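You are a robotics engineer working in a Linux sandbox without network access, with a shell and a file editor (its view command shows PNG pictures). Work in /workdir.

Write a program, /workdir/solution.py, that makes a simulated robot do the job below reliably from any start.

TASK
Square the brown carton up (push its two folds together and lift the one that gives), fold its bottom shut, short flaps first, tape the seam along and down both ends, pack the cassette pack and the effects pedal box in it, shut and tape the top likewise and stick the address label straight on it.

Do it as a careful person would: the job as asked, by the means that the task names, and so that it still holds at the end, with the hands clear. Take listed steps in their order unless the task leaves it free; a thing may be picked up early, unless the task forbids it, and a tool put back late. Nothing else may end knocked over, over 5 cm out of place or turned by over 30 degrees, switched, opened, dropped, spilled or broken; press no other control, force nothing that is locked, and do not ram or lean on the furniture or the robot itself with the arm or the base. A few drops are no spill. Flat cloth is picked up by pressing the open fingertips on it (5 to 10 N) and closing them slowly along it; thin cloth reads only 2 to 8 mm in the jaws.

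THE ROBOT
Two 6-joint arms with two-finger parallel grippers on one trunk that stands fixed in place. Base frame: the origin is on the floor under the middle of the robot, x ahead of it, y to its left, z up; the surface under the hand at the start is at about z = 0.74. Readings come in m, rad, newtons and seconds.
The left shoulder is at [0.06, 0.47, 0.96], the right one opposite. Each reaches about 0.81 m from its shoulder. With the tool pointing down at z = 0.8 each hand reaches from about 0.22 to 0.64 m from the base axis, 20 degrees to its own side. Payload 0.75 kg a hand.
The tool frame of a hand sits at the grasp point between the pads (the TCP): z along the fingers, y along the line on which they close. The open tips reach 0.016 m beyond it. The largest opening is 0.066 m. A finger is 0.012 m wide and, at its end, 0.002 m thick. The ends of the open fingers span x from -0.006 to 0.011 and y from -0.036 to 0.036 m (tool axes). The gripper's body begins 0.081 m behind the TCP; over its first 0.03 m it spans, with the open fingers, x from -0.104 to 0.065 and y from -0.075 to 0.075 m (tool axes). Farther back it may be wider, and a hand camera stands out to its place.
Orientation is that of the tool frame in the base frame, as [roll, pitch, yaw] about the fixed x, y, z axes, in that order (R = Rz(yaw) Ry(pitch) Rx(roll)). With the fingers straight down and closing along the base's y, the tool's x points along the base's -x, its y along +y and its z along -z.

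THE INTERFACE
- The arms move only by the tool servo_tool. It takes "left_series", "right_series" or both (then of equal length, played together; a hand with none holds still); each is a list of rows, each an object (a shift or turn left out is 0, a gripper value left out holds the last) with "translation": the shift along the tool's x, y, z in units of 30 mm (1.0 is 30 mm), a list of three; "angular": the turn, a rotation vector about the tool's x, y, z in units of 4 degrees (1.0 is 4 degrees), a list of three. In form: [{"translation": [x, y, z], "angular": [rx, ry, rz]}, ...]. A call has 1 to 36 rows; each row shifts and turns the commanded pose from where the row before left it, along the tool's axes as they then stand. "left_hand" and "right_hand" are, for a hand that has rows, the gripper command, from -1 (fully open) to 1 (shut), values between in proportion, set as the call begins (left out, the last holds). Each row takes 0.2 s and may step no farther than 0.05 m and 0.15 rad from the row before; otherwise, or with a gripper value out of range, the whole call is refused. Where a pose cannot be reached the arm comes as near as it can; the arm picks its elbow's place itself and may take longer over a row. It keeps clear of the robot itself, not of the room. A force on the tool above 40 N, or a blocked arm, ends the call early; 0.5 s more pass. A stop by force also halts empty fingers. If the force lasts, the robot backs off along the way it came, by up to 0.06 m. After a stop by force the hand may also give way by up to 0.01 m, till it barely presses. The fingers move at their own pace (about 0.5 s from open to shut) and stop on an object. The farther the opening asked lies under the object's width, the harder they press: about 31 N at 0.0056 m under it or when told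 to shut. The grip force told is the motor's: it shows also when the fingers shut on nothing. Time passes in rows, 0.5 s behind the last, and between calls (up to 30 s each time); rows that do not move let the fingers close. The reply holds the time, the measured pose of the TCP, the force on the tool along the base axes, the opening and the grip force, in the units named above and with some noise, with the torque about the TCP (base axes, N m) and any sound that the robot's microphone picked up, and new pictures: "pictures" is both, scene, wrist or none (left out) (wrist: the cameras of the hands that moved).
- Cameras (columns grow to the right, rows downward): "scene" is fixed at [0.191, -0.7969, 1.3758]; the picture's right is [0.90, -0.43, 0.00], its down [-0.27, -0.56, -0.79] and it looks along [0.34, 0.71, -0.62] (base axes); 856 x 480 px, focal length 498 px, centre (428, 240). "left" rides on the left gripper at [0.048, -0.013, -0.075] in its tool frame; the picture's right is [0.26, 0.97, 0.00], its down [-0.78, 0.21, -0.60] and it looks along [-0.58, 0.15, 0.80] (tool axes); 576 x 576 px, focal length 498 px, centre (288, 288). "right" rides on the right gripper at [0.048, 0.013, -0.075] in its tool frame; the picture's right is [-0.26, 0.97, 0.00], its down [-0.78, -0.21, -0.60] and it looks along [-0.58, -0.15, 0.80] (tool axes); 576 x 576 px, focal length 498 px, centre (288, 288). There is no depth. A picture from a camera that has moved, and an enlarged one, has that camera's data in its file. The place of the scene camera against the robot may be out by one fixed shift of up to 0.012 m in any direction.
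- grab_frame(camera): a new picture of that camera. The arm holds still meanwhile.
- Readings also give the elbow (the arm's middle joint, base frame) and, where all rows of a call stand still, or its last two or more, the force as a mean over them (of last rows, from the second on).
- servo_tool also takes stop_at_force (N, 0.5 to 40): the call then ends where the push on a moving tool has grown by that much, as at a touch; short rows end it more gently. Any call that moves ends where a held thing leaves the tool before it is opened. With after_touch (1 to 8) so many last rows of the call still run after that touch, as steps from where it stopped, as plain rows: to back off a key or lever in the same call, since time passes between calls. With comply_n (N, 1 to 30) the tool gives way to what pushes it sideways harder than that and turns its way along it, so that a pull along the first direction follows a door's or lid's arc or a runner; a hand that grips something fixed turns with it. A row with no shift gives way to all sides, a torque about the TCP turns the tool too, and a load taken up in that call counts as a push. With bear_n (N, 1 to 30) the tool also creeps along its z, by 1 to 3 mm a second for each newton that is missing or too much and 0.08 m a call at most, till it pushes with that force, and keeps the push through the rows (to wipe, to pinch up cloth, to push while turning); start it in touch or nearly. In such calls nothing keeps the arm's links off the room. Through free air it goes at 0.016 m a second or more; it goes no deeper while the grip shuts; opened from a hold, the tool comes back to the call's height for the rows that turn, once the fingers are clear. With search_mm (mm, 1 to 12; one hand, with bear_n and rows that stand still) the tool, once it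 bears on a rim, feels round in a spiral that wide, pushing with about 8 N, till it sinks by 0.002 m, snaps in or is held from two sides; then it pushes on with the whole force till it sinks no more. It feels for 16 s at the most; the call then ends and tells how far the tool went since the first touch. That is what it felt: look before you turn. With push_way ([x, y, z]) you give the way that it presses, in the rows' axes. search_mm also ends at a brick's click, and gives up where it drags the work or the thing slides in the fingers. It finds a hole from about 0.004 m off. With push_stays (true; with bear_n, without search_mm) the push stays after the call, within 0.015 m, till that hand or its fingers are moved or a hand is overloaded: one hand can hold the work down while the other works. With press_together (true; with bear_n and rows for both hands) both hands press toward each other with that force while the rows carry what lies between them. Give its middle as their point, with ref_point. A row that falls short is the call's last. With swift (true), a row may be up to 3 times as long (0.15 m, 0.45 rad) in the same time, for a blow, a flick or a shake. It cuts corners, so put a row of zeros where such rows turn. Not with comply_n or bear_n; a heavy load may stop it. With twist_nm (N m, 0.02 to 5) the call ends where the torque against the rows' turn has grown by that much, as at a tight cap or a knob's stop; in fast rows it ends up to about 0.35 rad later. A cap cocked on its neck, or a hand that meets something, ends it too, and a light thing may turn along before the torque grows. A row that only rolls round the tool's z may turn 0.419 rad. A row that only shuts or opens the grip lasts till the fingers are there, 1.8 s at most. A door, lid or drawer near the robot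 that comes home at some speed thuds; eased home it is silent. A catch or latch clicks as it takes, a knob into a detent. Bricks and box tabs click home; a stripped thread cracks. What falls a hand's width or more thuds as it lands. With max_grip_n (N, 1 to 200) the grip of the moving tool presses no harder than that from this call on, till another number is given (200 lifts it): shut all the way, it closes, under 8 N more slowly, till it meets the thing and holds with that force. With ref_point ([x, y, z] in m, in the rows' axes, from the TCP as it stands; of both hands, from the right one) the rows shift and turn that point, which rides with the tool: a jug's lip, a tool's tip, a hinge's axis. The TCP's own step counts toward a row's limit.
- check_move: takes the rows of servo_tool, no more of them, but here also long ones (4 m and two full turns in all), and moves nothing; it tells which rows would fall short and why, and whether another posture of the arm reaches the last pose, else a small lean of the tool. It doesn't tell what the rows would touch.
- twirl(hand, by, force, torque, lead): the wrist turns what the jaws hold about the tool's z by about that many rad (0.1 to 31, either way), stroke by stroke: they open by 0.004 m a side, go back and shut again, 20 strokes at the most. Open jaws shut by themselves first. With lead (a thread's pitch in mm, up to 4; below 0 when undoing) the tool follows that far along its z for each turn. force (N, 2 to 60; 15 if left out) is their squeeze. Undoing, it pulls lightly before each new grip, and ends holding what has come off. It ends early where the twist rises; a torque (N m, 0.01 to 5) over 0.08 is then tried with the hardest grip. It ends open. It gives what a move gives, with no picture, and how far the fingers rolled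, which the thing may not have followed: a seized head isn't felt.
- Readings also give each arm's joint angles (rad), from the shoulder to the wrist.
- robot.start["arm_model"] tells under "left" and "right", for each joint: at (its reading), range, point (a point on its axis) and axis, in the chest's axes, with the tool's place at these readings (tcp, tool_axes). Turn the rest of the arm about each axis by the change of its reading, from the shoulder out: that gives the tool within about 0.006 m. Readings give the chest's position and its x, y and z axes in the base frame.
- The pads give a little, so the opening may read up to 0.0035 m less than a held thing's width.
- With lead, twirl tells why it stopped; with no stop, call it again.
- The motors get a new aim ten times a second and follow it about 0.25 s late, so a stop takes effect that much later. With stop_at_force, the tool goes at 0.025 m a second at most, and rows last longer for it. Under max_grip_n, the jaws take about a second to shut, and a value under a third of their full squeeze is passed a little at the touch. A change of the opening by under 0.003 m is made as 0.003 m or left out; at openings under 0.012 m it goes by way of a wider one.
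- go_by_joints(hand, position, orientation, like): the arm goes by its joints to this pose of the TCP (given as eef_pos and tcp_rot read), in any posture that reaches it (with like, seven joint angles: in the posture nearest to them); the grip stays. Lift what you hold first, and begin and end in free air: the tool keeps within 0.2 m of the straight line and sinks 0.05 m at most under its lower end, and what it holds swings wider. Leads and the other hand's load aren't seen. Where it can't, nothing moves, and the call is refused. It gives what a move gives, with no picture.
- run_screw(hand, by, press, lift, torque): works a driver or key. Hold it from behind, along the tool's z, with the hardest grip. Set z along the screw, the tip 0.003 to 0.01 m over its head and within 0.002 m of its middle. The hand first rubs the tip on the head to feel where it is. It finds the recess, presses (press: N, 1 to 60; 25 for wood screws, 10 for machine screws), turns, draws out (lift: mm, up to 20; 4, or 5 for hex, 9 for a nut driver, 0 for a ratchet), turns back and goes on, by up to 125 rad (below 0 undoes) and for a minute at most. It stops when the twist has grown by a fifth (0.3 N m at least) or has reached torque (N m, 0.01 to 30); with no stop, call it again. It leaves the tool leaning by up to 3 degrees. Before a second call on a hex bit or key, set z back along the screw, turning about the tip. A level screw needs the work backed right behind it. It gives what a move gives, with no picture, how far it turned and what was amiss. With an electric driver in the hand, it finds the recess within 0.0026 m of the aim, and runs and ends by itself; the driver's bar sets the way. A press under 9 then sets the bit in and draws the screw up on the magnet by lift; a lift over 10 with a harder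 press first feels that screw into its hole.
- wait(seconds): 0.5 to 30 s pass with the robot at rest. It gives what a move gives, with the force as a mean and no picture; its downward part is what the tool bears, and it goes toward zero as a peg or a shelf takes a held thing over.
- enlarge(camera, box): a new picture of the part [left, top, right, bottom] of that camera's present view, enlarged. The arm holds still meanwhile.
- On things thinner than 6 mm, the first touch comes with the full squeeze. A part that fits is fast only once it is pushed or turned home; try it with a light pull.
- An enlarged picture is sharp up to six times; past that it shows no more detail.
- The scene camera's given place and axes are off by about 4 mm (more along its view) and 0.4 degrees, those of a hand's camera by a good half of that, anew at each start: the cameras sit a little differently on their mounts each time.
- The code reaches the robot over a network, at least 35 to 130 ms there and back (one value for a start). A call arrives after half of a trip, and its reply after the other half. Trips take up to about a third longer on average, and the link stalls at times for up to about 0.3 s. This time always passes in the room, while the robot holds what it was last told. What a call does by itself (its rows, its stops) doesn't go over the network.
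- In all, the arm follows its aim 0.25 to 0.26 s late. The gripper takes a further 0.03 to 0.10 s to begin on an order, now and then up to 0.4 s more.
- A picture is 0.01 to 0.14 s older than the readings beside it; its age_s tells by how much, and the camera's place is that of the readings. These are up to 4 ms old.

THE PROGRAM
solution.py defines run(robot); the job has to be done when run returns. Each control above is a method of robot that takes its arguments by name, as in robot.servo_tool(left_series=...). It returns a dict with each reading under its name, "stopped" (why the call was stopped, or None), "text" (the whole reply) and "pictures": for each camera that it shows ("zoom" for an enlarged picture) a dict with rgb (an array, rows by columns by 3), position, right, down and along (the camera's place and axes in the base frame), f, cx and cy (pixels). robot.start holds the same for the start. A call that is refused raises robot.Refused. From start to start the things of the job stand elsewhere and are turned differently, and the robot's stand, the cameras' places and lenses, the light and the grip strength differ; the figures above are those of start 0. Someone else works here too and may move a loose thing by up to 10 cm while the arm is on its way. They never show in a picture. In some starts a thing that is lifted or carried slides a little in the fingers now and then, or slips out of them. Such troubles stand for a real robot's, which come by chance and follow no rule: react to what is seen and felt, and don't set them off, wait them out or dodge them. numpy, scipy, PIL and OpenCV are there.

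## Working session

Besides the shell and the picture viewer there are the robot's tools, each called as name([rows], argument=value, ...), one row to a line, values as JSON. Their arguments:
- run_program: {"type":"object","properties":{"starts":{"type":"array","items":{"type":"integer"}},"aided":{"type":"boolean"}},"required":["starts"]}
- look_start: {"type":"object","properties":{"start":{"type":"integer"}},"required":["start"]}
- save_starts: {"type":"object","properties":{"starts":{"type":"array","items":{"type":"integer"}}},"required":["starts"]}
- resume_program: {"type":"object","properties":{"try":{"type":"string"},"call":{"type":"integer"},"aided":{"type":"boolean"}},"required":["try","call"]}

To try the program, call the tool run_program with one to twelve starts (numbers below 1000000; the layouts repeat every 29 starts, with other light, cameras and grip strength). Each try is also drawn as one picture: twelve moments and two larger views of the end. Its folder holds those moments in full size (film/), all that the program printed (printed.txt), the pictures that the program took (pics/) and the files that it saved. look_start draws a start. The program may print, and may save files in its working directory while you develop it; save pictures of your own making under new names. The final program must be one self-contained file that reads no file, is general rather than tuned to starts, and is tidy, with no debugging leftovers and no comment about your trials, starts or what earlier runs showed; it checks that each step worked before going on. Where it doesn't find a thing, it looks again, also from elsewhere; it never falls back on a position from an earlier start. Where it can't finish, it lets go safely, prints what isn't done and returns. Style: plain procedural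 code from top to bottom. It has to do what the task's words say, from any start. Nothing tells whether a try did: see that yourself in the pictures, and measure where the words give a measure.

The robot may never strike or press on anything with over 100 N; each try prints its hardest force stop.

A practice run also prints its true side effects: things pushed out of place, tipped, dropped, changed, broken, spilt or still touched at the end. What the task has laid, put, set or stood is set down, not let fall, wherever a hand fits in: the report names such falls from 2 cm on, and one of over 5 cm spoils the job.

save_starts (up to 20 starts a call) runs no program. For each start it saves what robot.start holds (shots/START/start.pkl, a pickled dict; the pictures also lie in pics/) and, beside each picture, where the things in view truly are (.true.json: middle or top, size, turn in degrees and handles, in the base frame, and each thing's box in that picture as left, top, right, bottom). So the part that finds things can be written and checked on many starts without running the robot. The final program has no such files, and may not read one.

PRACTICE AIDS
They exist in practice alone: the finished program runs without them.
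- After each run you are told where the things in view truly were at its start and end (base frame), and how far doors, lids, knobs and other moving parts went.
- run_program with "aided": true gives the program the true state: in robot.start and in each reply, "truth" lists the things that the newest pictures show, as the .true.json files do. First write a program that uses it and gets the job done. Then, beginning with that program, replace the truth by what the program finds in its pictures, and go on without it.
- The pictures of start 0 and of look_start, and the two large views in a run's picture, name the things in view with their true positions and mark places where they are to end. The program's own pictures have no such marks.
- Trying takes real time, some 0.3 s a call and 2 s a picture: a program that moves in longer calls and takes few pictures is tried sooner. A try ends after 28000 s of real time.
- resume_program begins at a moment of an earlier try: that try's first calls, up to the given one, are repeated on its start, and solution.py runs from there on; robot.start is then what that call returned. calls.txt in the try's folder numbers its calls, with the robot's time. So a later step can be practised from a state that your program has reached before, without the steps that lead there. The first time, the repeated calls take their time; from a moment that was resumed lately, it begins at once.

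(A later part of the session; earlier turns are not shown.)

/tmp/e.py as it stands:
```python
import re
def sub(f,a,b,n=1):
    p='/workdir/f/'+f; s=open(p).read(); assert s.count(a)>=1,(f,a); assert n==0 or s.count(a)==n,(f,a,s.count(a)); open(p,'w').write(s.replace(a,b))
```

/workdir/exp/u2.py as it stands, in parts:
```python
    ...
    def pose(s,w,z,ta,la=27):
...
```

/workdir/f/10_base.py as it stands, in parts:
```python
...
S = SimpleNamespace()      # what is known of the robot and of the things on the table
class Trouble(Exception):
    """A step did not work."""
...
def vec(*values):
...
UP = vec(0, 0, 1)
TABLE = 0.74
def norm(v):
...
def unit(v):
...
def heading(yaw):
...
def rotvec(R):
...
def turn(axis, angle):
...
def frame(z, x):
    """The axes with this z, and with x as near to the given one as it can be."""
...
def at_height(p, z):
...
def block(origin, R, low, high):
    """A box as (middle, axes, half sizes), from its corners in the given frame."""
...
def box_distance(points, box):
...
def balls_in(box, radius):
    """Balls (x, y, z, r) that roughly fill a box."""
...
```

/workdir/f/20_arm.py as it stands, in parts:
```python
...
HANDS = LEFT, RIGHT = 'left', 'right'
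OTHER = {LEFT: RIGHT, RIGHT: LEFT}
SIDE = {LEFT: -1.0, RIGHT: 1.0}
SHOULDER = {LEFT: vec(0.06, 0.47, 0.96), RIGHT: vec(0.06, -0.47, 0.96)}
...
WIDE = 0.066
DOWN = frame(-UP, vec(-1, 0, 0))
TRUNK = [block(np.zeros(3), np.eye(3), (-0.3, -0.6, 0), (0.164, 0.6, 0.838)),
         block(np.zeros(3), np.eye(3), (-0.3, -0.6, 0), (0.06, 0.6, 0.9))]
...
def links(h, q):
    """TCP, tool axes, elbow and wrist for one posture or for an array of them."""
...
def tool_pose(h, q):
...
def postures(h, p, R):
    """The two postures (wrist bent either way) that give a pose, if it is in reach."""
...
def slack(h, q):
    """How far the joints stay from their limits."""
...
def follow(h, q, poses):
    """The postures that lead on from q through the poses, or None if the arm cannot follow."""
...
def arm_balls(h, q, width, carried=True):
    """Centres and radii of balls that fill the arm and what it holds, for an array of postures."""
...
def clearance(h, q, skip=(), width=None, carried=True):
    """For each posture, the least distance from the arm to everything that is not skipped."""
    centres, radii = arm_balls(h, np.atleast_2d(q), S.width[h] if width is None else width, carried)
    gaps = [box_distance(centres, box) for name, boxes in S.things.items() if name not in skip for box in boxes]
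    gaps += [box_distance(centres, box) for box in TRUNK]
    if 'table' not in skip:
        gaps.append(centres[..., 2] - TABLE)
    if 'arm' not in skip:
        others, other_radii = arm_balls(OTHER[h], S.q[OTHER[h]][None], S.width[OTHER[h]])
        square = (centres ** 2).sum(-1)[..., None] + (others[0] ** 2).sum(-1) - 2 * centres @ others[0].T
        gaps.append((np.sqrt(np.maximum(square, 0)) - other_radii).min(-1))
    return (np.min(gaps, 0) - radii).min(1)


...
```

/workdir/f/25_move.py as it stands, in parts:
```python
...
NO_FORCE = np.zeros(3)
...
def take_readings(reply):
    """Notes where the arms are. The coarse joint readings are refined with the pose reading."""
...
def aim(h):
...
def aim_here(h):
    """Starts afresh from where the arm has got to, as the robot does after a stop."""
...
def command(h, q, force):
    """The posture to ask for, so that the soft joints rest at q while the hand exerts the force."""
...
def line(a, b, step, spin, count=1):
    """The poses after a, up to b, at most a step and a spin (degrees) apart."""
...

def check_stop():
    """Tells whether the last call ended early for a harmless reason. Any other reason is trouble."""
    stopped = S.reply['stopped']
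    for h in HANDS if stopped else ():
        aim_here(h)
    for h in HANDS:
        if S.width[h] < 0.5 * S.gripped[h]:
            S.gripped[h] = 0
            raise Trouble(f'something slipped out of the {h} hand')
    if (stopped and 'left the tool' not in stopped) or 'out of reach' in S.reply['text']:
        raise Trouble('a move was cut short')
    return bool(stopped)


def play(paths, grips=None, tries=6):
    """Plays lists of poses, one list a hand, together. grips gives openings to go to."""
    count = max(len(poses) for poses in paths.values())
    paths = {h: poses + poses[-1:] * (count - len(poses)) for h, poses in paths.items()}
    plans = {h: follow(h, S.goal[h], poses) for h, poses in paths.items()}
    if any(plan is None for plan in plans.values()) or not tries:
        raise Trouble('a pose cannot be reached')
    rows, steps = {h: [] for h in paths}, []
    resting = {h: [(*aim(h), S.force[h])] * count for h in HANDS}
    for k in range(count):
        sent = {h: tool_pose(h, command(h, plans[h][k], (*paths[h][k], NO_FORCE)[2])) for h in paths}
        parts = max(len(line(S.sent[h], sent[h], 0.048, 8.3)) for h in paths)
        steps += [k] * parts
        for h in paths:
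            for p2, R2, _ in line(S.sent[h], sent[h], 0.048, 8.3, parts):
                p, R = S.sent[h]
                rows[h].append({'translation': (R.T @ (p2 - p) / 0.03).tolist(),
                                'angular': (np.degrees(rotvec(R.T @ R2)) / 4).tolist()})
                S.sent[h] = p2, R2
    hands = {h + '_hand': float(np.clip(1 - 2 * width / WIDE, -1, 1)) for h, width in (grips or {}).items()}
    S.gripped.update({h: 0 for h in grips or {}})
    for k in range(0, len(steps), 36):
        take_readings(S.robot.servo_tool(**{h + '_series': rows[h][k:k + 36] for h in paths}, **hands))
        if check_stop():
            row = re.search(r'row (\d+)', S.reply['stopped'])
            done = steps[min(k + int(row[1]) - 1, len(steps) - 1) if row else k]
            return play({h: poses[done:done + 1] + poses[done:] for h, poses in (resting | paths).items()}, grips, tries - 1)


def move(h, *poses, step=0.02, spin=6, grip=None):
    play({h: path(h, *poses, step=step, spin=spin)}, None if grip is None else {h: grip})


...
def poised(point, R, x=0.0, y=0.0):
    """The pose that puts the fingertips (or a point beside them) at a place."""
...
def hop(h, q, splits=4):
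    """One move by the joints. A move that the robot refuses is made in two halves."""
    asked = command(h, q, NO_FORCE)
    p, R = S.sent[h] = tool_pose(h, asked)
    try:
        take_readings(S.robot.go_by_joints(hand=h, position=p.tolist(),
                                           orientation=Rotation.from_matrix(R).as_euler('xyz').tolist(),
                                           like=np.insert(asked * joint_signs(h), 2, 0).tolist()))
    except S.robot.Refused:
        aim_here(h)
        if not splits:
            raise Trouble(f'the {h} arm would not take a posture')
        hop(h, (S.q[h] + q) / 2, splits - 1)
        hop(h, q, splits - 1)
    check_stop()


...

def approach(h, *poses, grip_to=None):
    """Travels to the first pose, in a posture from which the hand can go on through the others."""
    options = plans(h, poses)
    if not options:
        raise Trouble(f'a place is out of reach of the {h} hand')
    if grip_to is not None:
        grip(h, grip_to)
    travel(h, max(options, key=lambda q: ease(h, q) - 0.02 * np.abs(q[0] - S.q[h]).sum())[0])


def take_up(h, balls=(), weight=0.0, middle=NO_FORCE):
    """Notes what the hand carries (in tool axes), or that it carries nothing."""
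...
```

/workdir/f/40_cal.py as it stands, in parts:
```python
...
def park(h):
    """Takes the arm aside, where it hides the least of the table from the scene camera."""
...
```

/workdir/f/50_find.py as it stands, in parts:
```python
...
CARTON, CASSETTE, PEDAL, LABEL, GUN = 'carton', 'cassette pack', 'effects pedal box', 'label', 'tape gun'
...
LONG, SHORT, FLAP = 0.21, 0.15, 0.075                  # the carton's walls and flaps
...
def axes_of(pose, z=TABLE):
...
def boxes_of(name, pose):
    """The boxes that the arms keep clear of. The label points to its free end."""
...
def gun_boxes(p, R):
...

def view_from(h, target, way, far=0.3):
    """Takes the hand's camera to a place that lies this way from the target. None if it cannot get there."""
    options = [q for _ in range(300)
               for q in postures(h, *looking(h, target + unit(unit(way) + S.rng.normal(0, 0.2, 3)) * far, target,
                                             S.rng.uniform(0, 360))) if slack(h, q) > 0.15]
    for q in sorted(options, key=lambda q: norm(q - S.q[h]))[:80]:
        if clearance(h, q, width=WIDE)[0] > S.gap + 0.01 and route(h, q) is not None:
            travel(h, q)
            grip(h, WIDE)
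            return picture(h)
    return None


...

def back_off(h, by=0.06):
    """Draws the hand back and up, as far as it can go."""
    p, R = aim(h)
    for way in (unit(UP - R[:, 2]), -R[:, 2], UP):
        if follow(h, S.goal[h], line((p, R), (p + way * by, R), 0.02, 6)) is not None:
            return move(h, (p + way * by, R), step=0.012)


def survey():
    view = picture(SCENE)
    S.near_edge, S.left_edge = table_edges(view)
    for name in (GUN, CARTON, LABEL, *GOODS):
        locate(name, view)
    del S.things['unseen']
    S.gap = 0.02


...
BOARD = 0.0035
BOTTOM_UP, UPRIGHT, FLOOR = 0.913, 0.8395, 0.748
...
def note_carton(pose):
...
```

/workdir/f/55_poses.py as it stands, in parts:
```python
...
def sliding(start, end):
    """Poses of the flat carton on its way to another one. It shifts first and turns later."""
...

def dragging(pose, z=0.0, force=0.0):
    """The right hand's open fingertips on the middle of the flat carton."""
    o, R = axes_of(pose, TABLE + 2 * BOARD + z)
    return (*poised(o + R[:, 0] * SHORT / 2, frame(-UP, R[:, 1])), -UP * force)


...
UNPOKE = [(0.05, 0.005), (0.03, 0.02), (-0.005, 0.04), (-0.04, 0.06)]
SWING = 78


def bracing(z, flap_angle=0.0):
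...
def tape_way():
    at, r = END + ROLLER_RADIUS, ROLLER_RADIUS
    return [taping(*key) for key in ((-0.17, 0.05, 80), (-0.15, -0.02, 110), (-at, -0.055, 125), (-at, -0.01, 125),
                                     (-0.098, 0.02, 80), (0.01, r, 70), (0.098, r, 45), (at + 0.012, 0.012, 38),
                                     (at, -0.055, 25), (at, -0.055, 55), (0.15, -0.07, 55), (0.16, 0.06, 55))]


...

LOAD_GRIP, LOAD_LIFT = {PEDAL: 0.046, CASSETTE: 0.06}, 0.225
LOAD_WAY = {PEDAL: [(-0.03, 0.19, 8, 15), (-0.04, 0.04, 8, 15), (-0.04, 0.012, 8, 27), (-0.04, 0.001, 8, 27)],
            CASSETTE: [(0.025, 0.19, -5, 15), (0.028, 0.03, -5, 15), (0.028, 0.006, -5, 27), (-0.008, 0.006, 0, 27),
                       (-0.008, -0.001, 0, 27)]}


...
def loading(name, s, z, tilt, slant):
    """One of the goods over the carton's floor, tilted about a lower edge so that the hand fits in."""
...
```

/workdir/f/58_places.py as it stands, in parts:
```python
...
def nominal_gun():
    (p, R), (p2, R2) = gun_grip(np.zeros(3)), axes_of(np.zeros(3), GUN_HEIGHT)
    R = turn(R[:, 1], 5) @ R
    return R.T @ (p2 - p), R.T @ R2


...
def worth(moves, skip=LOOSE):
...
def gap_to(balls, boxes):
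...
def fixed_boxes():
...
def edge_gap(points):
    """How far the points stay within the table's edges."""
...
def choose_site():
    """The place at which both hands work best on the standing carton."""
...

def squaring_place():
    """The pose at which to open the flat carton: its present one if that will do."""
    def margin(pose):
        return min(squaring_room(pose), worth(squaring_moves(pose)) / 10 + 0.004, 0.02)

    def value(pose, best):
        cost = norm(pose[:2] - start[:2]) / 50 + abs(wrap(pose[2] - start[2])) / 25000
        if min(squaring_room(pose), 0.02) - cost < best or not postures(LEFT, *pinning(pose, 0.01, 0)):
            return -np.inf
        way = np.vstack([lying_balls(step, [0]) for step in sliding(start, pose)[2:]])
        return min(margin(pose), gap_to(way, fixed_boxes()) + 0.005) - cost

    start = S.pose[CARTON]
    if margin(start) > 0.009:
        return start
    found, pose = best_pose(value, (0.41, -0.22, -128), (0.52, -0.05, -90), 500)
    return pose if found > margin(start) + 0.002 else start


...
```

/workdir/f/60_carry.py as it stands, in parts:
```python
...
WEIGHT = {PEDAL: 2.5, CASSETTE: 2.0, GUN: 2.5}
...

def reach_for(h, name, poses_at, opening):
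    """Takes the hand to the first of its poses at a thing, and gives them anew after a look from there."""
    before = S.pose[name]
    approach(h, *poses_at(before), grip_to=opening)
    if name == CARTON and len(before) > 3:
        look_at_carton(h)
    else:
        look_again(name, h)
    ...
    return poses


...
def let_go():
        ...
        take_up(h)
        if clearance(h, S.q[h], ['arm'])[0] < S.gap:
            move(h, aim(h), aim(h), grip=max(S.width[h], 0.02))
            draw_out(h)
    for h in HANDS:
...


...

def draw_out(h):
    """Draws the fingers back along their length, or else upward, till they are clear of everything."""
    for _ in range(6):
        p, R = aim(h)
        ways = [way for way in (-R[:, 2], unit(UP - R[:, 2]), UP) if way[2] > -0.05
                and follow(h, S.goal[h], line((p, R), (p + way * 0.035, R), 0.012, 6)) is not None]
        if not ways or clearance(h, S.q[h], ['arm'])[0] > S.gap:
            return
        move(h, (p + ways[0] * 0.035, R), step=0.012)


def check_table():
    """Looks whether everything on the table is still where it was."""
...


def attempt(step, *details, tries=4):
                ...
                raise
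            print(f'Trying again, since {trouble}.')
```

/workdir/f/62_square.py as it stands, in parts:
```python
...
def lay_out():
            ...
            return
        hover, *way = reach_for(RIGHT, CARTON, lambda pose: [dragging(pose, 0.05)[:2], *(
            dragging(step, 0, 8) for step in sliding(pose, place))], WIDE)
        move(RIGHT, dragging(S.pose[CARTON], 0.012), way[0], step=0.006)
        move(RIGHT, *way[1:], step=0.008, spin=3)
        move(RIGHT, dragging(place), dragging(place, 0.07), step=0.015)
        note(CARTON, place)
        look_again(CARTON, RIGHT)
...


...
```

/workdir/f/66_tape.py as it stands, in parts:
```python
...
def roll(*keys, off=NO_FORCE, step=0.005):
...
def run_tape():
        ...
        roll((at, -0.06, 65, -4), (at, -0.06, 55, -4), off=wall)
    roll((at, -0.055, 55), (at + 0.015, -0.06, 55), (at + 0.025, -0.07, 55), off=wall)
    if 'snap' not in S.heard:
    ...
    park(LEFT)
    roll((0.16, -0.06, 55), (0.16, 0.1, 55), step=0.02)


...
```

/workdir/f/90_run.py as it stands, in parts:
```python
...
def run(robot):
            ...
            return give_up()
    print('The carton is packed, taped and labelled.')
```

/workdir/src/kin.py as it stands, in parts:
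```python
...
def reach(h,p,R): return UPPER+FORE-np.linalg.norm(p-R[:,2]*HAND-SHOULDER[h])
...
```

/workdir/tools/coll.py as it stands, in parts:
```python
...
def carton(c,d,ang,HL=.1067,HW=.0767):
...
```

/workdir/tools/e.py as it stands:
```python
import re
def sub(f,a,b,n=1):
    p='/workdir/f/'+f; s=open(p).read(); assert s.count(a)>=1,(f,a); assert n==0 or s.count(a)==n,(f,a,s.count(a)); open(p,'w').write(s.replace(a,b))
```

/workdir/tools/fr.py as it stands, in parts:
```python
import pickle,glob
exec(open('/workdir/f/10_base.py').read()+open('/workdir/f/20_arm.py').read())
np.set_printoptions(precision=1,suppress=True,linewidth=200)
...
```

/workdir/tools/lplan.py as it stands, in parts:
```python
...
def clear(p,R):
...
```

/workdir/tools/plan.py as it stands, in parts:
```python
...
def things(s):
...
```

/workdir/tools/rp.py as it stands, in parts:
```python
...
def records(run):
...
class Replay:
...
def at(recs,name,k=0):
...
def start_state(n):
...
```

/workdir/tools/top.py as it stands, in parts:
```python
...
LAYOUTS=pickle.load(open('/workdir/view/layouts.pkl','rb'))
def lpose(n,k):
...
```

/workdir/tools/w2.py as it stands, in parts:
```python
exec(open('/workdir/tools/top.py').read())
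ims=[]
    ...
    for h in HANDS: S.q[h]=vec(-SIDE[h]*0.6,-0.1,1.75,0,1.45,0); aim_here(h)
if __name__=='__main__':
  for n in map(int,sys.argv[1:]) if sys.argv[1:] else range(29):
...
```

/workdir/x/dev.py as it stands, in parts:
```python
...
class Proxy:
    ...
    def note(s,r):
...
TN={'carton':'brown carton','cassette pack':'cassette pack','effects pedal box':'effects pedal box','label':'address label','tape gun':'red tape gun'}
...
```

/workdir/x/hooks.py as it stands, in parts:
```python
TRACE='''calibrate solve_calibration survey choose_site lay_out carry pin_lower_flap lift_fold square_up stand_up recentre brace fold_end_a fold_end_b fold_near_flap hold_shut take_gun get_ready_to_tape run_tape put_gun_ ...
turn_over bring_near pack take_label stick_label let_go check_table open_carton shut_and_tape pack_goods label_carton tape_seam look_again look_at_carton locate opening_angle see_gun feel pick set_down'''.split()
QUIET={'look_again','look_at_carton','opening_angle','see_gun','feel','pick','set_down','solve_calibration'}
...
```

```bash
cd /workdir; cp -r f bak/02; cat > /tmp/p.py <<'E'
exec(open('/workdir/tools/e.py').read())
s=open('/workdir/f/25_move.py').read()
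a=s.index("def check_stop():"); b=s.index("def move(h, *poses")
s=s[:a]+'''def check_grips():
    for h in HANDS:
        if S.width[h] < 0.5 * S.gripped[h]:
            S.gripped[h] = 0
            raise Trouble(f'something slipped out of the {h} hand')


def was_stopped():
    """Tells whether the last call ended early for a harmless reason. Any other reason is trouble."""
    stopped = S.reply['stopped']
    for h in HANDS if stopped else ():
        aim_here(h)
    check_grips()
    if stopped and 'left the tool' not in stopped:
        raise Trouble('a hand met something')
    return bool(stopped)


def as_row(a, b):
    return {'translation': (a[1].T @ (b[0] - a[0]) / 0.03).tolist(),
            'angular': (np.degrees(rotvec(a[1].T @ b[1])) / 4).tolist()}


def play(paths, grips=None, tries=6):
    """Plays lists of poses, one list a hand, together. grips gives openings to go to."""
    count = max(len(poses) for poses in paths.values())
    paths = {h: poses + poses[-1:] * (count - len(poses)) for h, poses in paths.items()}
    plans = {h: follow(h, S.goal[h], poses) for h, poses in paths.items()}
    if any(plan is None for plan in plans.values()) or not tries:
        raise Trouble('a pose cannot be reached')
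    resting = {h: [(*aim(h), S.force[h])] * count for h in HANDS}
    sent, steps = {h: [S.sent[h]] for h in paths}, []
    for k in range(count):
        asked = {h: tool_pose(h, command(h, plans[h][k], (*paths[h][k], NO_FORCE)[2])) for h in paths}
        parts = max(len(line(sent[h][-1], asked[h], 0.048, 8.3)) for h in paths)
        steps += [k] * parts
        for h in paths:
            sent[h] += [pose[:2] for pose in line(sent[h][-1], asked[h], 0.048, 8.3, parts)]
            S.sent[h] = sent[h][-1]
    hands = {h + '_hand': float(np.clip(1 - 2 * width / WIDE, -1, 1)) for h, width in (grips or {}).items()}
    S.gripped.update({h: 0 for h in grips or {}})
    for k in range(0, len(steps), 36):
        rows = {h + '_series': list(map(as_row, sent[h][k:k + 36], sent[h][k + 1:])) for h in paths}
        take_readings(S.robot.servo_tool(**rows, **hands))
        short = dict(re.findall(r'(left|right) hand out of reach.*?row (\\d+)', S.reply['text']))
        if short and not S.reply['stopped']:
            row = k + min(map(int, short.values()))
            return fall_short({h: sent[h][row - (h in short):] for h in paths}, {h: plans[h][steps[row - 1]] for h in paths})
        if was_stopped():
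            row = re.search(r'row (\\d+)', S.reply['stopped'])
            done = steps[min(k + int(row[1]) - 1, len(steps) - 1) if row else k]
            return play({h: poses[done:done + 1] + poses[done:] for h, poses in (resting | paths).items()}, grips, tries - 1)


def fall_short(rest, goals):
    """The robot has ended a move at the first of these poses. That will do if the last one is near."""
    for h, poses in rest.items():
        S.sent[h], S.goal[h] = poses[0], goals[h]
    check_grips()
    if max(norm(poses[-1][0] - poses[0][0]) for poses in rest.values()) > 0.016:
        raise Trouble('a pose cannot be reached')


'''+s[b:]
s=s.replace("        hop(h, q, splits - 1)\n    check_stop()\n","        hop(h, q, splits - 1)\n    was_stopped()\n")
open('/workdir/f/25_move.py','w').write(s)
sub('20_arm.py',"(0.164, 0.6, 0.838)","(0.167, 0.6, 0.841)")
E
python3 /tmp/p.py
cat > tools/dry.py <<'E'
# kinematic dry run: dry.py [-m SEED] layouts
exec(open('/workdir/tools/top.py').read())
import traceback
REC={}; OUT=[]; CUR={'skip':()}; LOG=[]
def caller():
    fr=[x for x in traceback.extract_stack() if x.name not in ('move','grip','press','shift','g','play','caller','record','hop','travel','approach','roll','settle','reach_for','<lambda>','swing','park','dab')]
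    return fr[-1].name if fr[-1].name not in ('pick','haul','set_down','draw_out','view_from') else fr[-2].name+'/'+fr[-1].name
def record(h,Q):
    c,r=arm_balls(h,Q,S.width[h]); who=caller()
    def put(kind,v):
        if v<REC.get(kind,(9,))[0]: REC[kind]=(v,who+':'+h[0])
    put('trunk',min((box_distance(c,b)-r).min() for b in TRUNK))
    own=[x.name for x in traceback.extract_stack()]
    for name,boxes in S.things.items():
        if name==CARTON and not ({'carry','take_gun','put_gun_back','take_label'}&set(own) or ('pack' in own and len(S.carried[h])==0 and 'pick' in own)): continue
        if name==CUR.get(h) or (name==LABEL and 'take_label' in own): continue
        put(name[:3],min((box_distance(c,b)-r).min() for b in boxes))
    o,ro=arm_balls(OTHER[h],S.q[OTHER[h]][None],S.width[OTHER[h]])
    put('arm',(norm(c[:,:,None]-o[0])-r[:,None]-ro).min()); put('slack',slack(h,Q)/10); put('far',0.606-norm(links(h,Q)[3]-SHOULDER[h]).max())
    if len(Q)>1: put('jump',(0.7-np.abs(np.diff(Q,axis=0)).max())/10)
def play(paths,grips=None,tries=6):
    pl={h:follow(h,S.goal[h],p) for h,p in paths.items()}
    if any(p is None for p in pl.values()): raise Trouble('a pose cannot be reached')
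    for h,w in (grips or {}).items(): S.width[h]=w
    for h in paths: record(h,np.vstack([S.q[h],pl[h]])); S.q[h]=S.goal[h]=pl[h][-1]; S.force[h]=(*paths[h][-1],NO_FORCE)[2]
    S.heard+='snap'
def hop(h,q,splits=4): record(h,np.linspace(S.q[h],q,40)); S.q[h]=S.goal[h]=q; S.force[h]=NO_FORCE
def pause(s): pass
def close_on(h,what,width,tol): S.width[h]=width
def look_again(name,*h):
    if name in TRUE: note(name,TRUE.pop(name))
def look_at_carton(*h,expect=None):
    p=S.pose[CARTON].copy()
    for k,a in (expect or {}).items(): p[k]=np.ravel(a)[0]
    note_carton(p); return S.pose[CARTON]
def opening_angle(e): note_carton(vec(*S.pose[CARTON][:3],e)); return e
def picture(c): return None
def close_up(*a): return None
def resembles(*a): return None
def see_gun():
    origin,axes=S.gun=nominal_gun(); take_up(RIGHT, np.vstack([balls_in(box, 0.02) for box in gun_boxes(origin, axes)]), WEIGHT[GUN], origin)
def tape_shares(): return [1]
def is_packed(n): return True
def label_on_carton(): return 0,0,0
def lag(h): return np.zeros(3)
_pick,_sd,_rf=pick,set_down,reach_for
def pick(h,name,*a,**k): CUR[h]=name; return _pick(h,name,*a,**k)
def set_down(h,*a): n=S.held[h][0]; r=_sd(h,*a); CUR[h]=None; LOG.append(f'{n[:3]}{h[0]}'); return r
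def print(*a):
    e=sys.exc_info()[1]; OUT.append(' '.join(map(str,a))[:90].replace('Trying again, since ','')+(str([x.name for x in traceback.extract_tb(e.__traceback__) if x.name not in ('attempt','run','move','play')][-4:]) if e else ''))
def setup(n,seed=0):
    start_state(n); l=LAYOUTS[n]; S.near_edge,S.left_edge=l['edges']; S.gap=0.02; S.over_fold=120; S.rng=np.random.default_rng(seed); S.robot=Replay([],0)
    rng=np.random.default_rng(seed*100+n)
    for k in TN: note(k,lpose(n,k)+(rng.normal(0,1,3)*vec(0.002,0.002,1) if seed else 0))
    if seed>=10:
        name=[CARTON,PEDAL,CASSETTE,GUN][rng.integers(4)]; p0=S.pose[name]
        for _ in range(200):
            p=p0+heading(rng.uniform(0,360))*rng.uniform(0.04,0.1); B=np.vstack([balls_in(b,0.01) for b in boxes_of(name,p)])
            if gap_to(B,[b for k,bs in S.things.items() if k!=name for b in bs])>0 and edge_gap(B)>-0.04: note(name,p); LOG.append('M'+name[:3]); break
    for h in HANDS: S.q[h]=vec(-SIDE[h]*0.6,-0.1,1.75,0,1.45,0); aim_here(h)
    for h in HANDS: park(h)
TRUE={}
def wake(r): pass
def get_to_know_the_table(): choose_site()
LIM={'trunk':0.006,'arm':0.0,'slack':0.006,'far':0.003,'jump':0.0}
if __name__=='__main__':
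    a=sys.argv[1:]; seed=0
    if a and a[0]=='-m': seed=int(a[1]); a=a[2:]
    for n in map(int,a) if a else range(29):
        t=time.time(); OUT.clear(); LOG.clear(); CUR.clear(); setup(n,seed); REC.clear(); run(S.robot)
        sys.stdout.write(f"{n} {S.site} {time.time()-t:.0f}s {' '.join(x for x in LOG if x!='tapr')} | "+' '.join(f'{k}={v*1000:.0f}@{w}' for k,(v,w) in REC.items() if v<LIM.get(k,0.004))+' | '+'; '.join(dict.fromkeys(x for x in OUT if 'is packed' not in x))[:400]+'\n'); sys.stdout.flush()
E
cat > tools/sweep.sh <<'E'
#!/bin/bash
# sweep.sh SEED [layouts]
s=$1; shift; L=${@:-$(seq 0 28)}; export OMP_NUM_THREADS=1 OPENBLAS_NUM_THREADS=1
echo $L | tr ' ' '\n' | xargs -P2 -n1 python3 /workdir/tools/dry.py -m $s 2>&1 | sort -n
E
chmod +x tools/sweep.sh; time tools/sweep.sh 0 9 16
```

```text
9 [  0.46   -0.135 130.   ] 18s casl | arm=-6@run_tape:l | a pose cannot be reached.['tape_seam', 'run_tape', 'roll']; Stopped, since a pose cannot be reached. Not done: shutting and taping the bottom, packing['shut_and_tape', 'tape_seam', 'run_tape', 'roll']
16 [  0.42  -0.15 124.  ] 15s effl | arm=-6@run_tape:l | a pose cannot be reached.['tape_seam', 'run_tape', 'roll']; Stopped, since a pose cannot be reached. Not done: shutting and taping the bottom, packing['shut_and_tape', 'tape_seam', 'run_tape', 'roll']
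real	0m18.835s
user	0m34.105s
sys	0m0.325s
```

```bash
cd /workdir; sed -i "s/str(\[x.name for x in traceback.extract_tb(e.__traceback__) if x.name not in ('attempt','run','move','play')\]\[-4:\])/str([x.name+':'+str(x.lineno) for x in traceback.extract_tb(e.__traceback__) if x.name not in ('attempt','run','move','play')][-3:])/" tools/dry.py; tools/sweep.sh 0 9; cat f/*.py > /tmp/all.py; grep -n "def run_tape" /tmp/all.py; cat > /tmp/q.py <<'E'
exec(open('/workdir/tools/rp.py').read())
for run in ('104','106_start16','106_start20'):
    recs=records(run); at(recs,'run_tape'); o,a=S.gun; o2,a2=nominal_gun(); print(run,o,o2,np.degrees(rotvec(a@a2.T)))
E
python3 /tmp/q.py
```

```text
9 [  0.46   -0.135 130.   ] 15s casl | arm=-6@run_tape:l | a pose cannot be reached.['tape_seam:2256', 'run_tape:2242', 'roll:2192']; Stopped, since a pose cannot be reached. Not done: shutting and taping the bottom, packing['tape_seam:2256', 'run_tape:2242', 'roll:2192']
2214:def run_tape():
104 [ 0.034 -0.017  0.026] [ 0.033 -0.017  0.028] [ 0.518  5.023 -0.543]
106_start16 [ 0.033 -0.018  0.027] [ 0.033 -0.017  0.028] [ 0.254  0.441 -0.318]
106_start20 [ 0.035 -0.017  0.023] [ 0.033 -0.017  0.028] [-0.162  6.664  0.336]
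```

```bash
cd /workdir; cat > /tmp/q.py <<'E'
exec(open('/workdir/tools/dry.py').read().split("if __name__")[0]); import builtins; print=builtins.print
setup(9); S.rim=UPRIGHT; note_carton(vec(0.46,-0.135,130,0,0,0,0,0)); R=np.column_stack([S.d,S.f,UP])
W={'A':block(S.c,R,(0.105,-0.08,-0.1),(0.109,0.08,0.075)),'B':block(S.c,R,(-0.109,-0.08,-0.1),(-0.105,0.08,0.075)),'N':block(S.c,R,(-0.109,-0.079,-0.1),(0.109,-0.075,0.079)),'F':block(S.c,R,(-0.109,0.075,-0.1),(0.109,0.079,0.079))}
def show(name,key,width):
    P=loading(name,*key); qs=[q for q in postures(RIGHT,*P) if slack(RIGHT,q)>0]
    c,r=arm_balls(RIGHT,qs[0][None],width); out=[f'{k}{(box_distance(c[0],b)-r).min()*1000:.0f}({(box_distance(c[0],b)-r).argmin()})' for k,b in W.items()]
    print(name[:3],key,width,*out,[(round(slack(RIGHT,q),2),round(q[4],2)) for q in qs])
for s,t in ((-0.04,8),(-0.055,15),(-0.06,18),(-0.064,20),(-0.064,24)):
    for w in (0.052,0.066): show(PEDAL,(s,0.001,t,27),w)
    show(PEDAL,(s,0.04,t,15),0.052);  show(PEDAL,(s,0.1,t,15),0.052)
for g in (0.06,0.066):
  LOAD_GRIP[CASSETTE]=g
  for k in ((-0.003,0,0,27),(0.008,0.006,0,27),(0.008,0.03,0,15),(-0.003,0,0,20),(-0.003,0,0,15)): show(CASSETTE,k,0.066)
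E
python3 /tmp/q.py
```

```text
eff (-0.04, 0.001, 8, 27) 0.052 A47(22) B3(23) N6(28) F-8(29) [(np.float64(0.56), np.float64(0.44)), (np.float64(0.08), np.float64(-0.44))]
eff (-0.04, 0.001, 8, 27) 0.066 A47(22) B3(23) N6(28) F-8(29) [(np.float64(0.56), np.float64(0.44)), (np.float64(0.08), np.float64(-0.44))]
eff (-0.04, 0.04, 8, 15) 0.052 A46(22) B12(23) N18(28) F15(29) [(np.float64(0.54), np.float64(0.87))]
eff (-0.04, 0.1, 8, 15) 0.052 A72(27) B35(12) N38(28) F29(4) [(np.float64(0.62), np.float64(1.02))]
eff (-0.055, 0.001, 15, 27) 0.052 A46(22) B6(23) N5(32) F-8(29) [(np.float64(0.56), np.float64(0.47)), (np.float64(0.29), np.float64(-0.47))]
eff (-0.055, 0.001, 15, 27) 0.066 A46(22) B6(23) N5(32) F-8(29) [(np.float64(0.56), np.float64(0.47)), (np.float64(0.29), np.float64(-0.47))]
eff (-0.055, 0.04, 15, 15) 0.052 A45(22) B19(23) N18(28) F13(29) [(np.float64(0.54), np.float64(0.88)), (np.float64(0.07), np.float64(-0.88))]
eff (-0.055, 0.1, 15, 15) 0.052 A66(27) B28(9) N37(28) F29(6) [(np.float64(0.62), np.float64(1.02)), (np.float64(0.01), np.float64(-1.02))]
eff (-0.06, 0.001, 18, 27) 0.052 A45(22) B8(23) N4(32) F-9(29) [(np.float64(0.55), np.float64(0.49)), (np.float64(0.37), np.float64(-0.49))]
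eff (-0.06, 0.001, 18, 27) 0.066 A45(22) B8(23) N4(32) F-9(29) [(np.float64(0.55), np.float64(0.49)), (np.float64(0.37), np.float64(-0.49))]
eff (-0.06, 0.04, 18, 15) 0.052 A43(22) B22(23) N18(28) F12(29) [(np.float64(0.54), np.float64(0.89)), (np.float64(0.12), np.float64(-0.89))]
eff (-0.06, 0.1, 18, 15) 0.052 A63(27) B25(9) N36(28) F28(6) [(np.float64(0.62), np.float64(1.03)), (np.float64(0.05), np.float64(-1.03))]
eff (-0.064, 0.001, 20, 27) 0.052 A45(22) B9(23) N3(32) F-10(29) [(np.float64(0.55), np.float64(0.51)), (np.float64(0.42), np.float64(-0.51))]
eff (-0.064, 0.001, 20, 27) 0.066 A45(22) B9(23) N3(32) F-10(29) [(np.float64(0.55), np.float64(0.51)), (np.float64(0.42), np.float64(-0.51))]
eff (-0.064, 0.04, 20, 15) 0.052 A43(22) B23(9) N18(28) F11(29) [(np.float64(0.53), np.float64(0.9)), (np.float64(0.14), np.float64(-0.9))]
eff (-0.064, 0.1, 20, 15) 0.052 A61(27) B23(9) N35(28) F28(6) [(np.float64(0.61), np.float64(1.03)), (np.float64(0.07), np.float64(-1.03))]
eff (-0.064, 0.001, 24, 27) 0.052 A37(22) B20(23) N1(32) F-11(29) [(np.float64(0.54), np.float64(0.55)), (np.float64(0.52), np.float64(-0.55))]
eff (-0.064, 0.001, 24, 27) 0.066 A37(22) B20(23) N1(32) F-11(29) [(np.float64(0.54), np.float64(0.55)), (np.float64(0.52), np.float64(-0.55))]
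eff (-0.064, 0.04, 24, 15) 0.052 A35(22) B27(9) N18(28) F8(29) [(np.float64(0.52), np.float64(0.92)), (np.float64(0.21), np.float64(-0.92))]
eff (-0.064, 0.1, 24, 15) 0.052 A52(27) B27(9) N34(28) F27(6) [(np.float64(0.61), np.float64(1.05)), (np.float64(0.13), np.float64(-1.05))]
cas (-0.003, 0, 0, 27) 0.066 A28(27) B22(18) N6(28) F0(29) [(np.float64(0.58), np.float64(0.46))]
cas (0.008, 0.006, 0, 27) 0.066 A17(22) B33(18) N6(28) F5(29) [(np.float64(0.6), np.float64(0.47))]
cas (0.008, 0.03, 0, 15) 0.066 A19(27) B35(23) N18(28) F17(29) [(np.float64(0.55), np.float64(0.87))]
cas (-0.003, 0, 0, 20) 0.066 A28(27) B22(18) N13(28) F-10(29) [(np.float64(0.54), np.float64(0.66))]
cas (-0.003, 0, 0, 15) 0.066 A28(27) B22(23) N18(28) F-13(29) [(np.float64(0.5), np.float64(0.8))]
cas (-0.003, 0, 0, 27) 0.066 A28(27) B22(18) N6(28) F5(29) [(np.float64(0.6), np.float64(0.47))]
cas (0.008, 0.006, 0, 27) 0.066 A17(27) B33(23) N6(28) F10(29) [(np.float64(0.61), np.float64(0.48))]
cas (0.008, 0.03, 0, 15) 0.066 A22(27) B36(23) N18(28) F23(29) [(np.float64(0.56), np.float64(0.89))]
cas (-0.003, 0, 0, 20) 0.066 A28(22) B22(18) N13(28) F-4(29) [(np.float64(0.55), np.float64(0.67))]
cas (-0.003, 0, 0, 15) 0.066 A28(27) B22(23) N18(28) F-7(29) [(np.float64(0.51), np.float64(0.82))]
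```

```bash
cd /workdir; cat > /tmp/p.py <<'E'
exec(open('/workdir/tools/e.py').read())
sub('55_poses.py','''def dragging(pose, z=0.0, force=0.0):
    """The right hand's open fingertips on the middle of the flat carton."""
    o, R = axes_of(pose, TABLE + 2 * BOARD + z)
    return (*poised(o + R[:, 0] * SHORT / 2, frame(-UP, R[:, 1])), -UP * force)
''','''def dragging(pose, roll, z=0.0, force=0.0):
    """The right hand's open fingertips on the middle of the flat carton."""
    middle = at_height(pose, TABLE + 2 * BOARD + z) + heading(pose[2]) * SHORT / 2
    return (*poised(middle, frame(-UP, heading(pose[2] + roll))), -UP * force)


def dragging_way(start, end, roll):
    return [dragging(start, roll, 0.05), *(dragging(pose, roll, 0, 8) for pose in sliding(start, end))]
''')
sub('55_poses.py','''LOAD_GRIP, LOAD_LIFT = {PEDAL: 0.046, CASSETTE: 0.06}, 0.225
LOAD_WAY = {PEDAL: [(-0.03, 0.19, 8, 15), (-0.04, 0.04, 8, 15), (-0.04, 0.012, 8, 27), (-0.04, 0.001, 8, 27)],
            CASSETTE: [(0.025, 0.19, -5, 15), (0.028, 0.03, -5, 15), (0.028, 0.006, -5, 27), (-0.008, 0.006, 0, 27),
                       (-0.008, -0.001, 0, 27)]}
''','''LOAD_GRIP, LOAD_LIFT = {PEDAL: 0.047, CASSETTE: 0.066}, 0.225
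LOAD_WAY = {PEDAL: [(-0.055, 0.19, 19, 15), (-0.062, 0.04, 19, 15), (-0.062, 0.012, 19, 27), (-0.062, 0.001, 19, 27)],
            CASSETTE: [(0.008, 0.19, 0, 15), (0.008, 0.03, 0, 15), (0.008, 0.006, 0, 27), (-0.003, 0.006, 0, 27),
                       (-0.003, -0.001, 0, 27)]}
''')
sub('55_poses.py',"(at, -0.055, 25), (at, -0.055, 55), (0.15, -0.07, 55), (0.16, 0.06, 55))]","(at, -0.055, 25), (at, -0.055, 55), (0.148, -0.065, 55), *TAPE_EXIT)]")
sub('55_poses.py',"SWING = 78\n","SWING = 78\nTAPE_EXIT = [(0.15, 0.03, 55), (0.09, 0.06, 58), (-0.04, 0.1, 70)]\n")
sub('66_tape.py',"    roll((0.16, -0.06, 55), (0.16, 0.1, 55), step=0.02)\n","    roll(*TAPE_EXIT, step=0.02)\n")
sub('66_tape.py',"(at + 0.025, -0.07, 55), off=wall)","(at + 0.028, -0.065, 55), off=wall)")
sub('66_tape.py',"    see_gun()\n    roll((-0.05, 0.13, 70), step=0.02)\n    end","    see_gun()\n    end")
sub('58_places.py',"    R = turn(R[:, 1], 5) @ R\n","    R = turn(R[:, 1], 2) @ R\n")
sub('58_places.py','''def squaring_place():''','''def dragging_roll(start, end):
    """The best roll of the right hand for sliding the flat carton, after its worth."""
    return max((worth([(RIGHT, WIDE, dragging_way(start, end, roll))]), roll) for roll in (0, 90, 180, 270))


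def squaring_place():''')
sub('58_places.py',"""        return min(margin(pose), gap_to(way, fixed_boxes()) + 0.005) - cost
""","""        found = min(margin(pose), gap_to(way, fixed_boxes()) + 0.005)
        return (min(found, dragging_roll(start, pose)[0] / 10 + 0.015) if found - cost > best else found) - cost
""")
sub('62_square.py',"""        hover, *way = reach_for(RIGHT, CARTON, lambda pose: [dragging(pose, 0.05)[:2], *(
            dragging(step, 0, 8) for step in sliding(pose, place))], WIDE)
        move(RIGHT, dragging(S.pose[CARTON], 0.012), way[0], step=0.006)
        move(RIGHT, *way[1:], step=0.008, spin=3)
        move(RIGHT, dragging(place), dragging(place, 0.07), step=0.015)
""","""        twist = dragging_roll(start, place)[1]
        _, *way = reach_for(RIGHT, CARTON, lambda pose: dragging_way(pose, place, twist), WIDE)
        move(RIGHT, dragging(S.pose[CARTON], twist, 0.012), way[0], step=0.006)
        move(RIGHT, *way[1:], step=0.008, spin=3)
        move(RIGHT, dragging(place, twist), dragging(place, twist, 0.07), step=0.015)
""")
s=open('/workdir/f/60_carry.py').read()
a=s.index("def draw_out(h):"); b=s.index("def check_table")
s=s[:a]+'''def draw_out(h):
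    """Draws the fingers back along their length, or else upward, till they are clear of everything."""
    for _ in range(8):
        if clearance(h, S.q[h], ['arm', 'trunk'])[0] > S.gap or not back_off(h, 0.025, along=1.0):
            return


'''+s[b:]
open('/workdir/f/60_carry.py','w').write(s)
s=open('/workdir/f/50_find.py').read()
a=s.index("def back_off(h"); b=s.index("def survey")
s=s[:a]+'''def back_off(h, by=0.06, along=0.5):
    """Draws the hand back along its fingers and up, if it has room for that."""
    p, R = aim(h)
    for share in (along, 0.5, 0.2, 0):
        way = unit(UP * (1 - share) - R[:, 2] * share)
        plan = follow(h, S.goal[h], line((p, R), (p + way * by, R), 0.012, 6))
        if way[2] > -0.05 and plan is not None and clearance(h, plan[-1], [*S.things, 'arm', 'table'])[0] > 0.004:
            move(h, (p + way * by, R), step=0.012)
            return True
    return False


'''+s[b:]
open('/workdir/f/50_find.py','w').write(s)
sub('20_arm.py',"    gaps += [box_distance(centres, box) for box in TRUNK]\n","    gaps += [box_distance(centres, box) for box in TRUNK if 'trunk' not in skip]\n")
sub('60_carry.py',"        if clearance(h, S.q[h], ['arm'])[0] < S.gap:\n","        if clearance(h, S.q[h], ['arm', 'trunk'])[0] < S.gap:\n")
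E
python3 /tmp/p.py
python3 - <<'E'
s=open('/workdir/tools/dry.py').read()
s=s.replace("origin,axes=S.gun=nominal_gun();","o,a=nominal_gun(); Q=turn(vec(0,1,0),PSI[0]); origin,axes=S.gun=Q@o,Q@a;")
s=s.replace("TRUE={}","TRUE={}; PSI=[0]").replace("    if seed>=10:","    PSI[0]=rng.uniform(-4,5) if seed else 0\n    if seed>=10:")
open('/workdir/tools/dry.py','w').write(s)
E
time tools/sweep.sh 0
```

```text
0 [  0.45  -0.15 124.  ] 20s effl casl | arm=-6@run_tape:l | a place is out of reach of the right hand.['tape_seam:2267', 'put_gun_back:2259', 'approach:522']; Stopped, since a place is out of reach of the right hand. Not done: shutting and taping th['tape_seam:2267', 'put_gun_back:2259', 'approach:522']
1 [  0.45  -0.15 124.  ] 52s casl effl effl casl | arm=-6@run_tape:l slack=3@set_down/set_down:l | a pose cannot be reached.['take_label:2356']; Stopped, since a pose cannot be reached. Not done: sticking the label on.['label_carton:2427', 'take_label:2356']
2 [  0.45  -0.15 124.  ] 30s effl effl casl | arm=-6@run_tape:l | 
3 [  0.45  -0.15 124.  ] 35s effl effl casl | arm=-6@run_tape:l | a pose cannot be reached.['take_label:2356']; Stopped, since a pose cannot be reached. Not done: sticking the label on.['label_carton:2427', 'take_label:2356']
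4 [  0.45  -0.15 124.  ] 28s casl effl casl | arm=-6@run_tape:l | 
5 [  0.475  -0.135 130.   ] 27s effl effl casl | arm=-6@run_tape:l | a pose cannot be reached.['take_label:2356']; Stopped, since a pose cannot be reached. Not done: sticking the label on.['label_carton:2427', 'take_label:2356']
6 [  0.45  -0.15 124.  ] 29s effl effl casl | arm=-6@run_tape:l | 
7 [  0.45  -0.15 124.  ] 18s  | arm=-6@run_tape:l slack=3@pick/pick:r jump=-47@take_gun:r | a place is out of reach of the right hand.['tape_seam:2267', 'put_gun_back:2259', 'approach:522']; Stopped, since a place is out of reach of the right hand. Not done: shutting and taping th['set_down:1825', 'haul:1820', 'approach:522']; The hands are not clear yet, since a place is out of reach of the right hand.['set_down:1825', 'haul:1820', 'approach:522']
8 [  0.45  -0.15 124.  ] 21s effl | arm=-6@run_tape:l | a place is out of reach of the right hand.['tape_seam:2267', 'put_gun_back:2259', 'approach:522']; Stopped, since a place is out of reach of the right hand. Not done: shutting and taping th['tape_seam:2267', 'put_gun_back:2259', 'approach:522']
9 [  0.45  -0.15 124.  ] 27s casl effl casl | arm=-6@run_tape:l | 
10 [  0.45  -0.15 124.  ] 46s effl casr effl | arm=-6@run_tape:l | a pose cannot be reached.['take_label:2356']; Stopped, since a pose cannot be reached. Not done: sticking the label on.['label_carton:2427', 'take_label:2356']
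11 [  0.45  -0.15 124.  ] 24s effl effl casl | arm=-6@run_tape:l | 
12 [  0.45  -0.15 124.  ] 26s effl casl | eff=-3@turn_over:l arm=-6@run_tape:l | 
13 [  0.45  -0.15 124.  ] 30s casl effl casl | arm=-6@run_tape:l | 
14 [  0.45  -0.15 124.  ] 22s casl effl casl | arm=-6@run_tape:l | a pose cannot be reached.['take_label:2356']; Stopped, since a pose cannot be reached. Not done: sticking the label on.['label_carton:2427', 'take_label:2356']
15 [  0.45  -0.15 124.  ] 33s  | arm=-6@run_tape:l | the effects pedal box cannot be moved.['pack:2319', 'bring_near:2310', 'carry:1841']; Stopped, since the effects pedal box cannot be moved. Not done: packing the goods, shuttin['pack:2319', 'bring_near:2310', 'carry:1841']
16 [  0.42  -0.15 124.  ] 17s effl effl | arm=-6@run_tape:l | the cassette pack is out of reach.['pack:2319', 'bring_near:2310', 'new_place:1752']; Stopped, since the cassette pack is out of reach. Not done: packing the goods, shutting an['pack:2319', 'bring_near:2310', 'new_place:1752']
17 [  0.45  -0.15 124.  ] 30s effl casr effl | trunk=5@take_label:l cas=3@set_down/set_down:r arm=-6@run_tape:l | 
18 [  0.45  -0.15 124.  ] 17s casl | arm=-6@run_tape:l | a place is out of reach of the right hand.['tape_seam:2267', 'put_gun_back:2259', 'approach:522']; Stopped, since a place is out of reach of the right hand. Not done: shutting and taping th['tape_seam:2267', 'put_gun_back:2259', 'approach:522']
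19 [  0.45  -0.15 124.  ] 19s effl |  | a place is out of reach of the right hand.['pick:1802', 'reach_for:1777', 'approach:522']; Stopped, since a place is out of reach of the right hand. Not done: shutting and taping th['pick:1802', 'reach_for:1777', 'approach:522']
20 [  0.45  -0.15 124.  ] 29s casl effl casl | arm=-6@run_tape:l | a pose cannot be reached.['take_label:2356']; Stopped, since a pose cannot be reached. Not done: sticking the label on.['label_carton:2427', 'take_label:2356']
21 [  0.45  -0.15 124.  ] 31s effl effl casl | arm=-6@run_tape:l | a pose cannot be reached.['take_label:2356']; Stopped, since a pose cannot be reached. Not done: sticking the label on.['label_carton:2427', 'take_label:2356']
22 [  0.45  -0.15 124.  ] 19s effl | arm=-6@run_tape:l | a place is out of reach of the right hand.['tape_seam:2267', 'put_gun_back:2259', 'approach:522']; Stopped, since a place is out of reach of the right hand. Not done: shutting and taping th['tape_seam:2267', 'put_gun_back:2259', 'approach:522']
23 [  0.45  -0.15 124.  ] 28s effl casl | arm=-6@run_tape:l | 
24 [  0.45  -0.15 124.  ] 29s effl casr effl | arm=-6@run_tape:l | 
25 [  0.45  -0.15 124.  ] 33s casr effl casl | arm=-6@run_tape:l | 
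26 [  0.45  -0.15 124.  ] 24s casl effl casl | arm=-6@run_tape:l | 
27 [  0.45  -0.15 124.  ] 32s effl casl effl casl | arm=-6@run_tape:l | a pose cannot be reached.['take_label:2356']; Stopped, since a pose cannot be reached. Not done: sticking the label on.['label_carton:2427', 'take_label:2356']
28 [  0.45  -0.15 124.  ] 26s casr | arm=-6@run_tape:l | a place is out of reach of the right hand.['tape_seam:2267', 'put_gun_back:2259', 'approach:522']; Stopped, since a place is out of reach of the right hand. Not done: shutting and taping th['tape_seam:2267', 'put_gun_back:2259', 'approach:522']
real	6m56.812s
user	13m28.832s
sys	0m4.249s
```

```bash
cd /workdir && wc -l f/*.py && ls tools x | head -80
```

```text
   115 f/10_base.py
   155 f/20_arm.py
   268 f/25_move.py
   254 f/30_see.py
   181 f/40_cal.py
   394 f/50_find.py
   210 f/55_poses.py
   187 f/58_places.py
   166 f/60_carry.py
   116 f/62_square.py
   132 f/64_fold.py
    97 f/66_tape.py
   126 f/68_pack.py
    45 f/90_run.py
  2446 total
tools:
cal.py
cal2.py
cal3.py
coll.py
colr.py
dev.py
dry.py
e.py
fplan.py
fr.py
last.sh
lay.py
lg.sh
lplan.py
ls.sh
mont.py
ov.py
plan.py
rd.py
rp.py
st.py
stiff.py
stiff2.py
stiff3.py
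sweep.sh
top.py
tplan.py
tplan2.py
v1.py
v2.py
w1.py
w2.py

x:
a.py
b.py
c1.py
c2.py
dev.py
dev2.py
hooks.py
id.py
pb.py
q1.py
```

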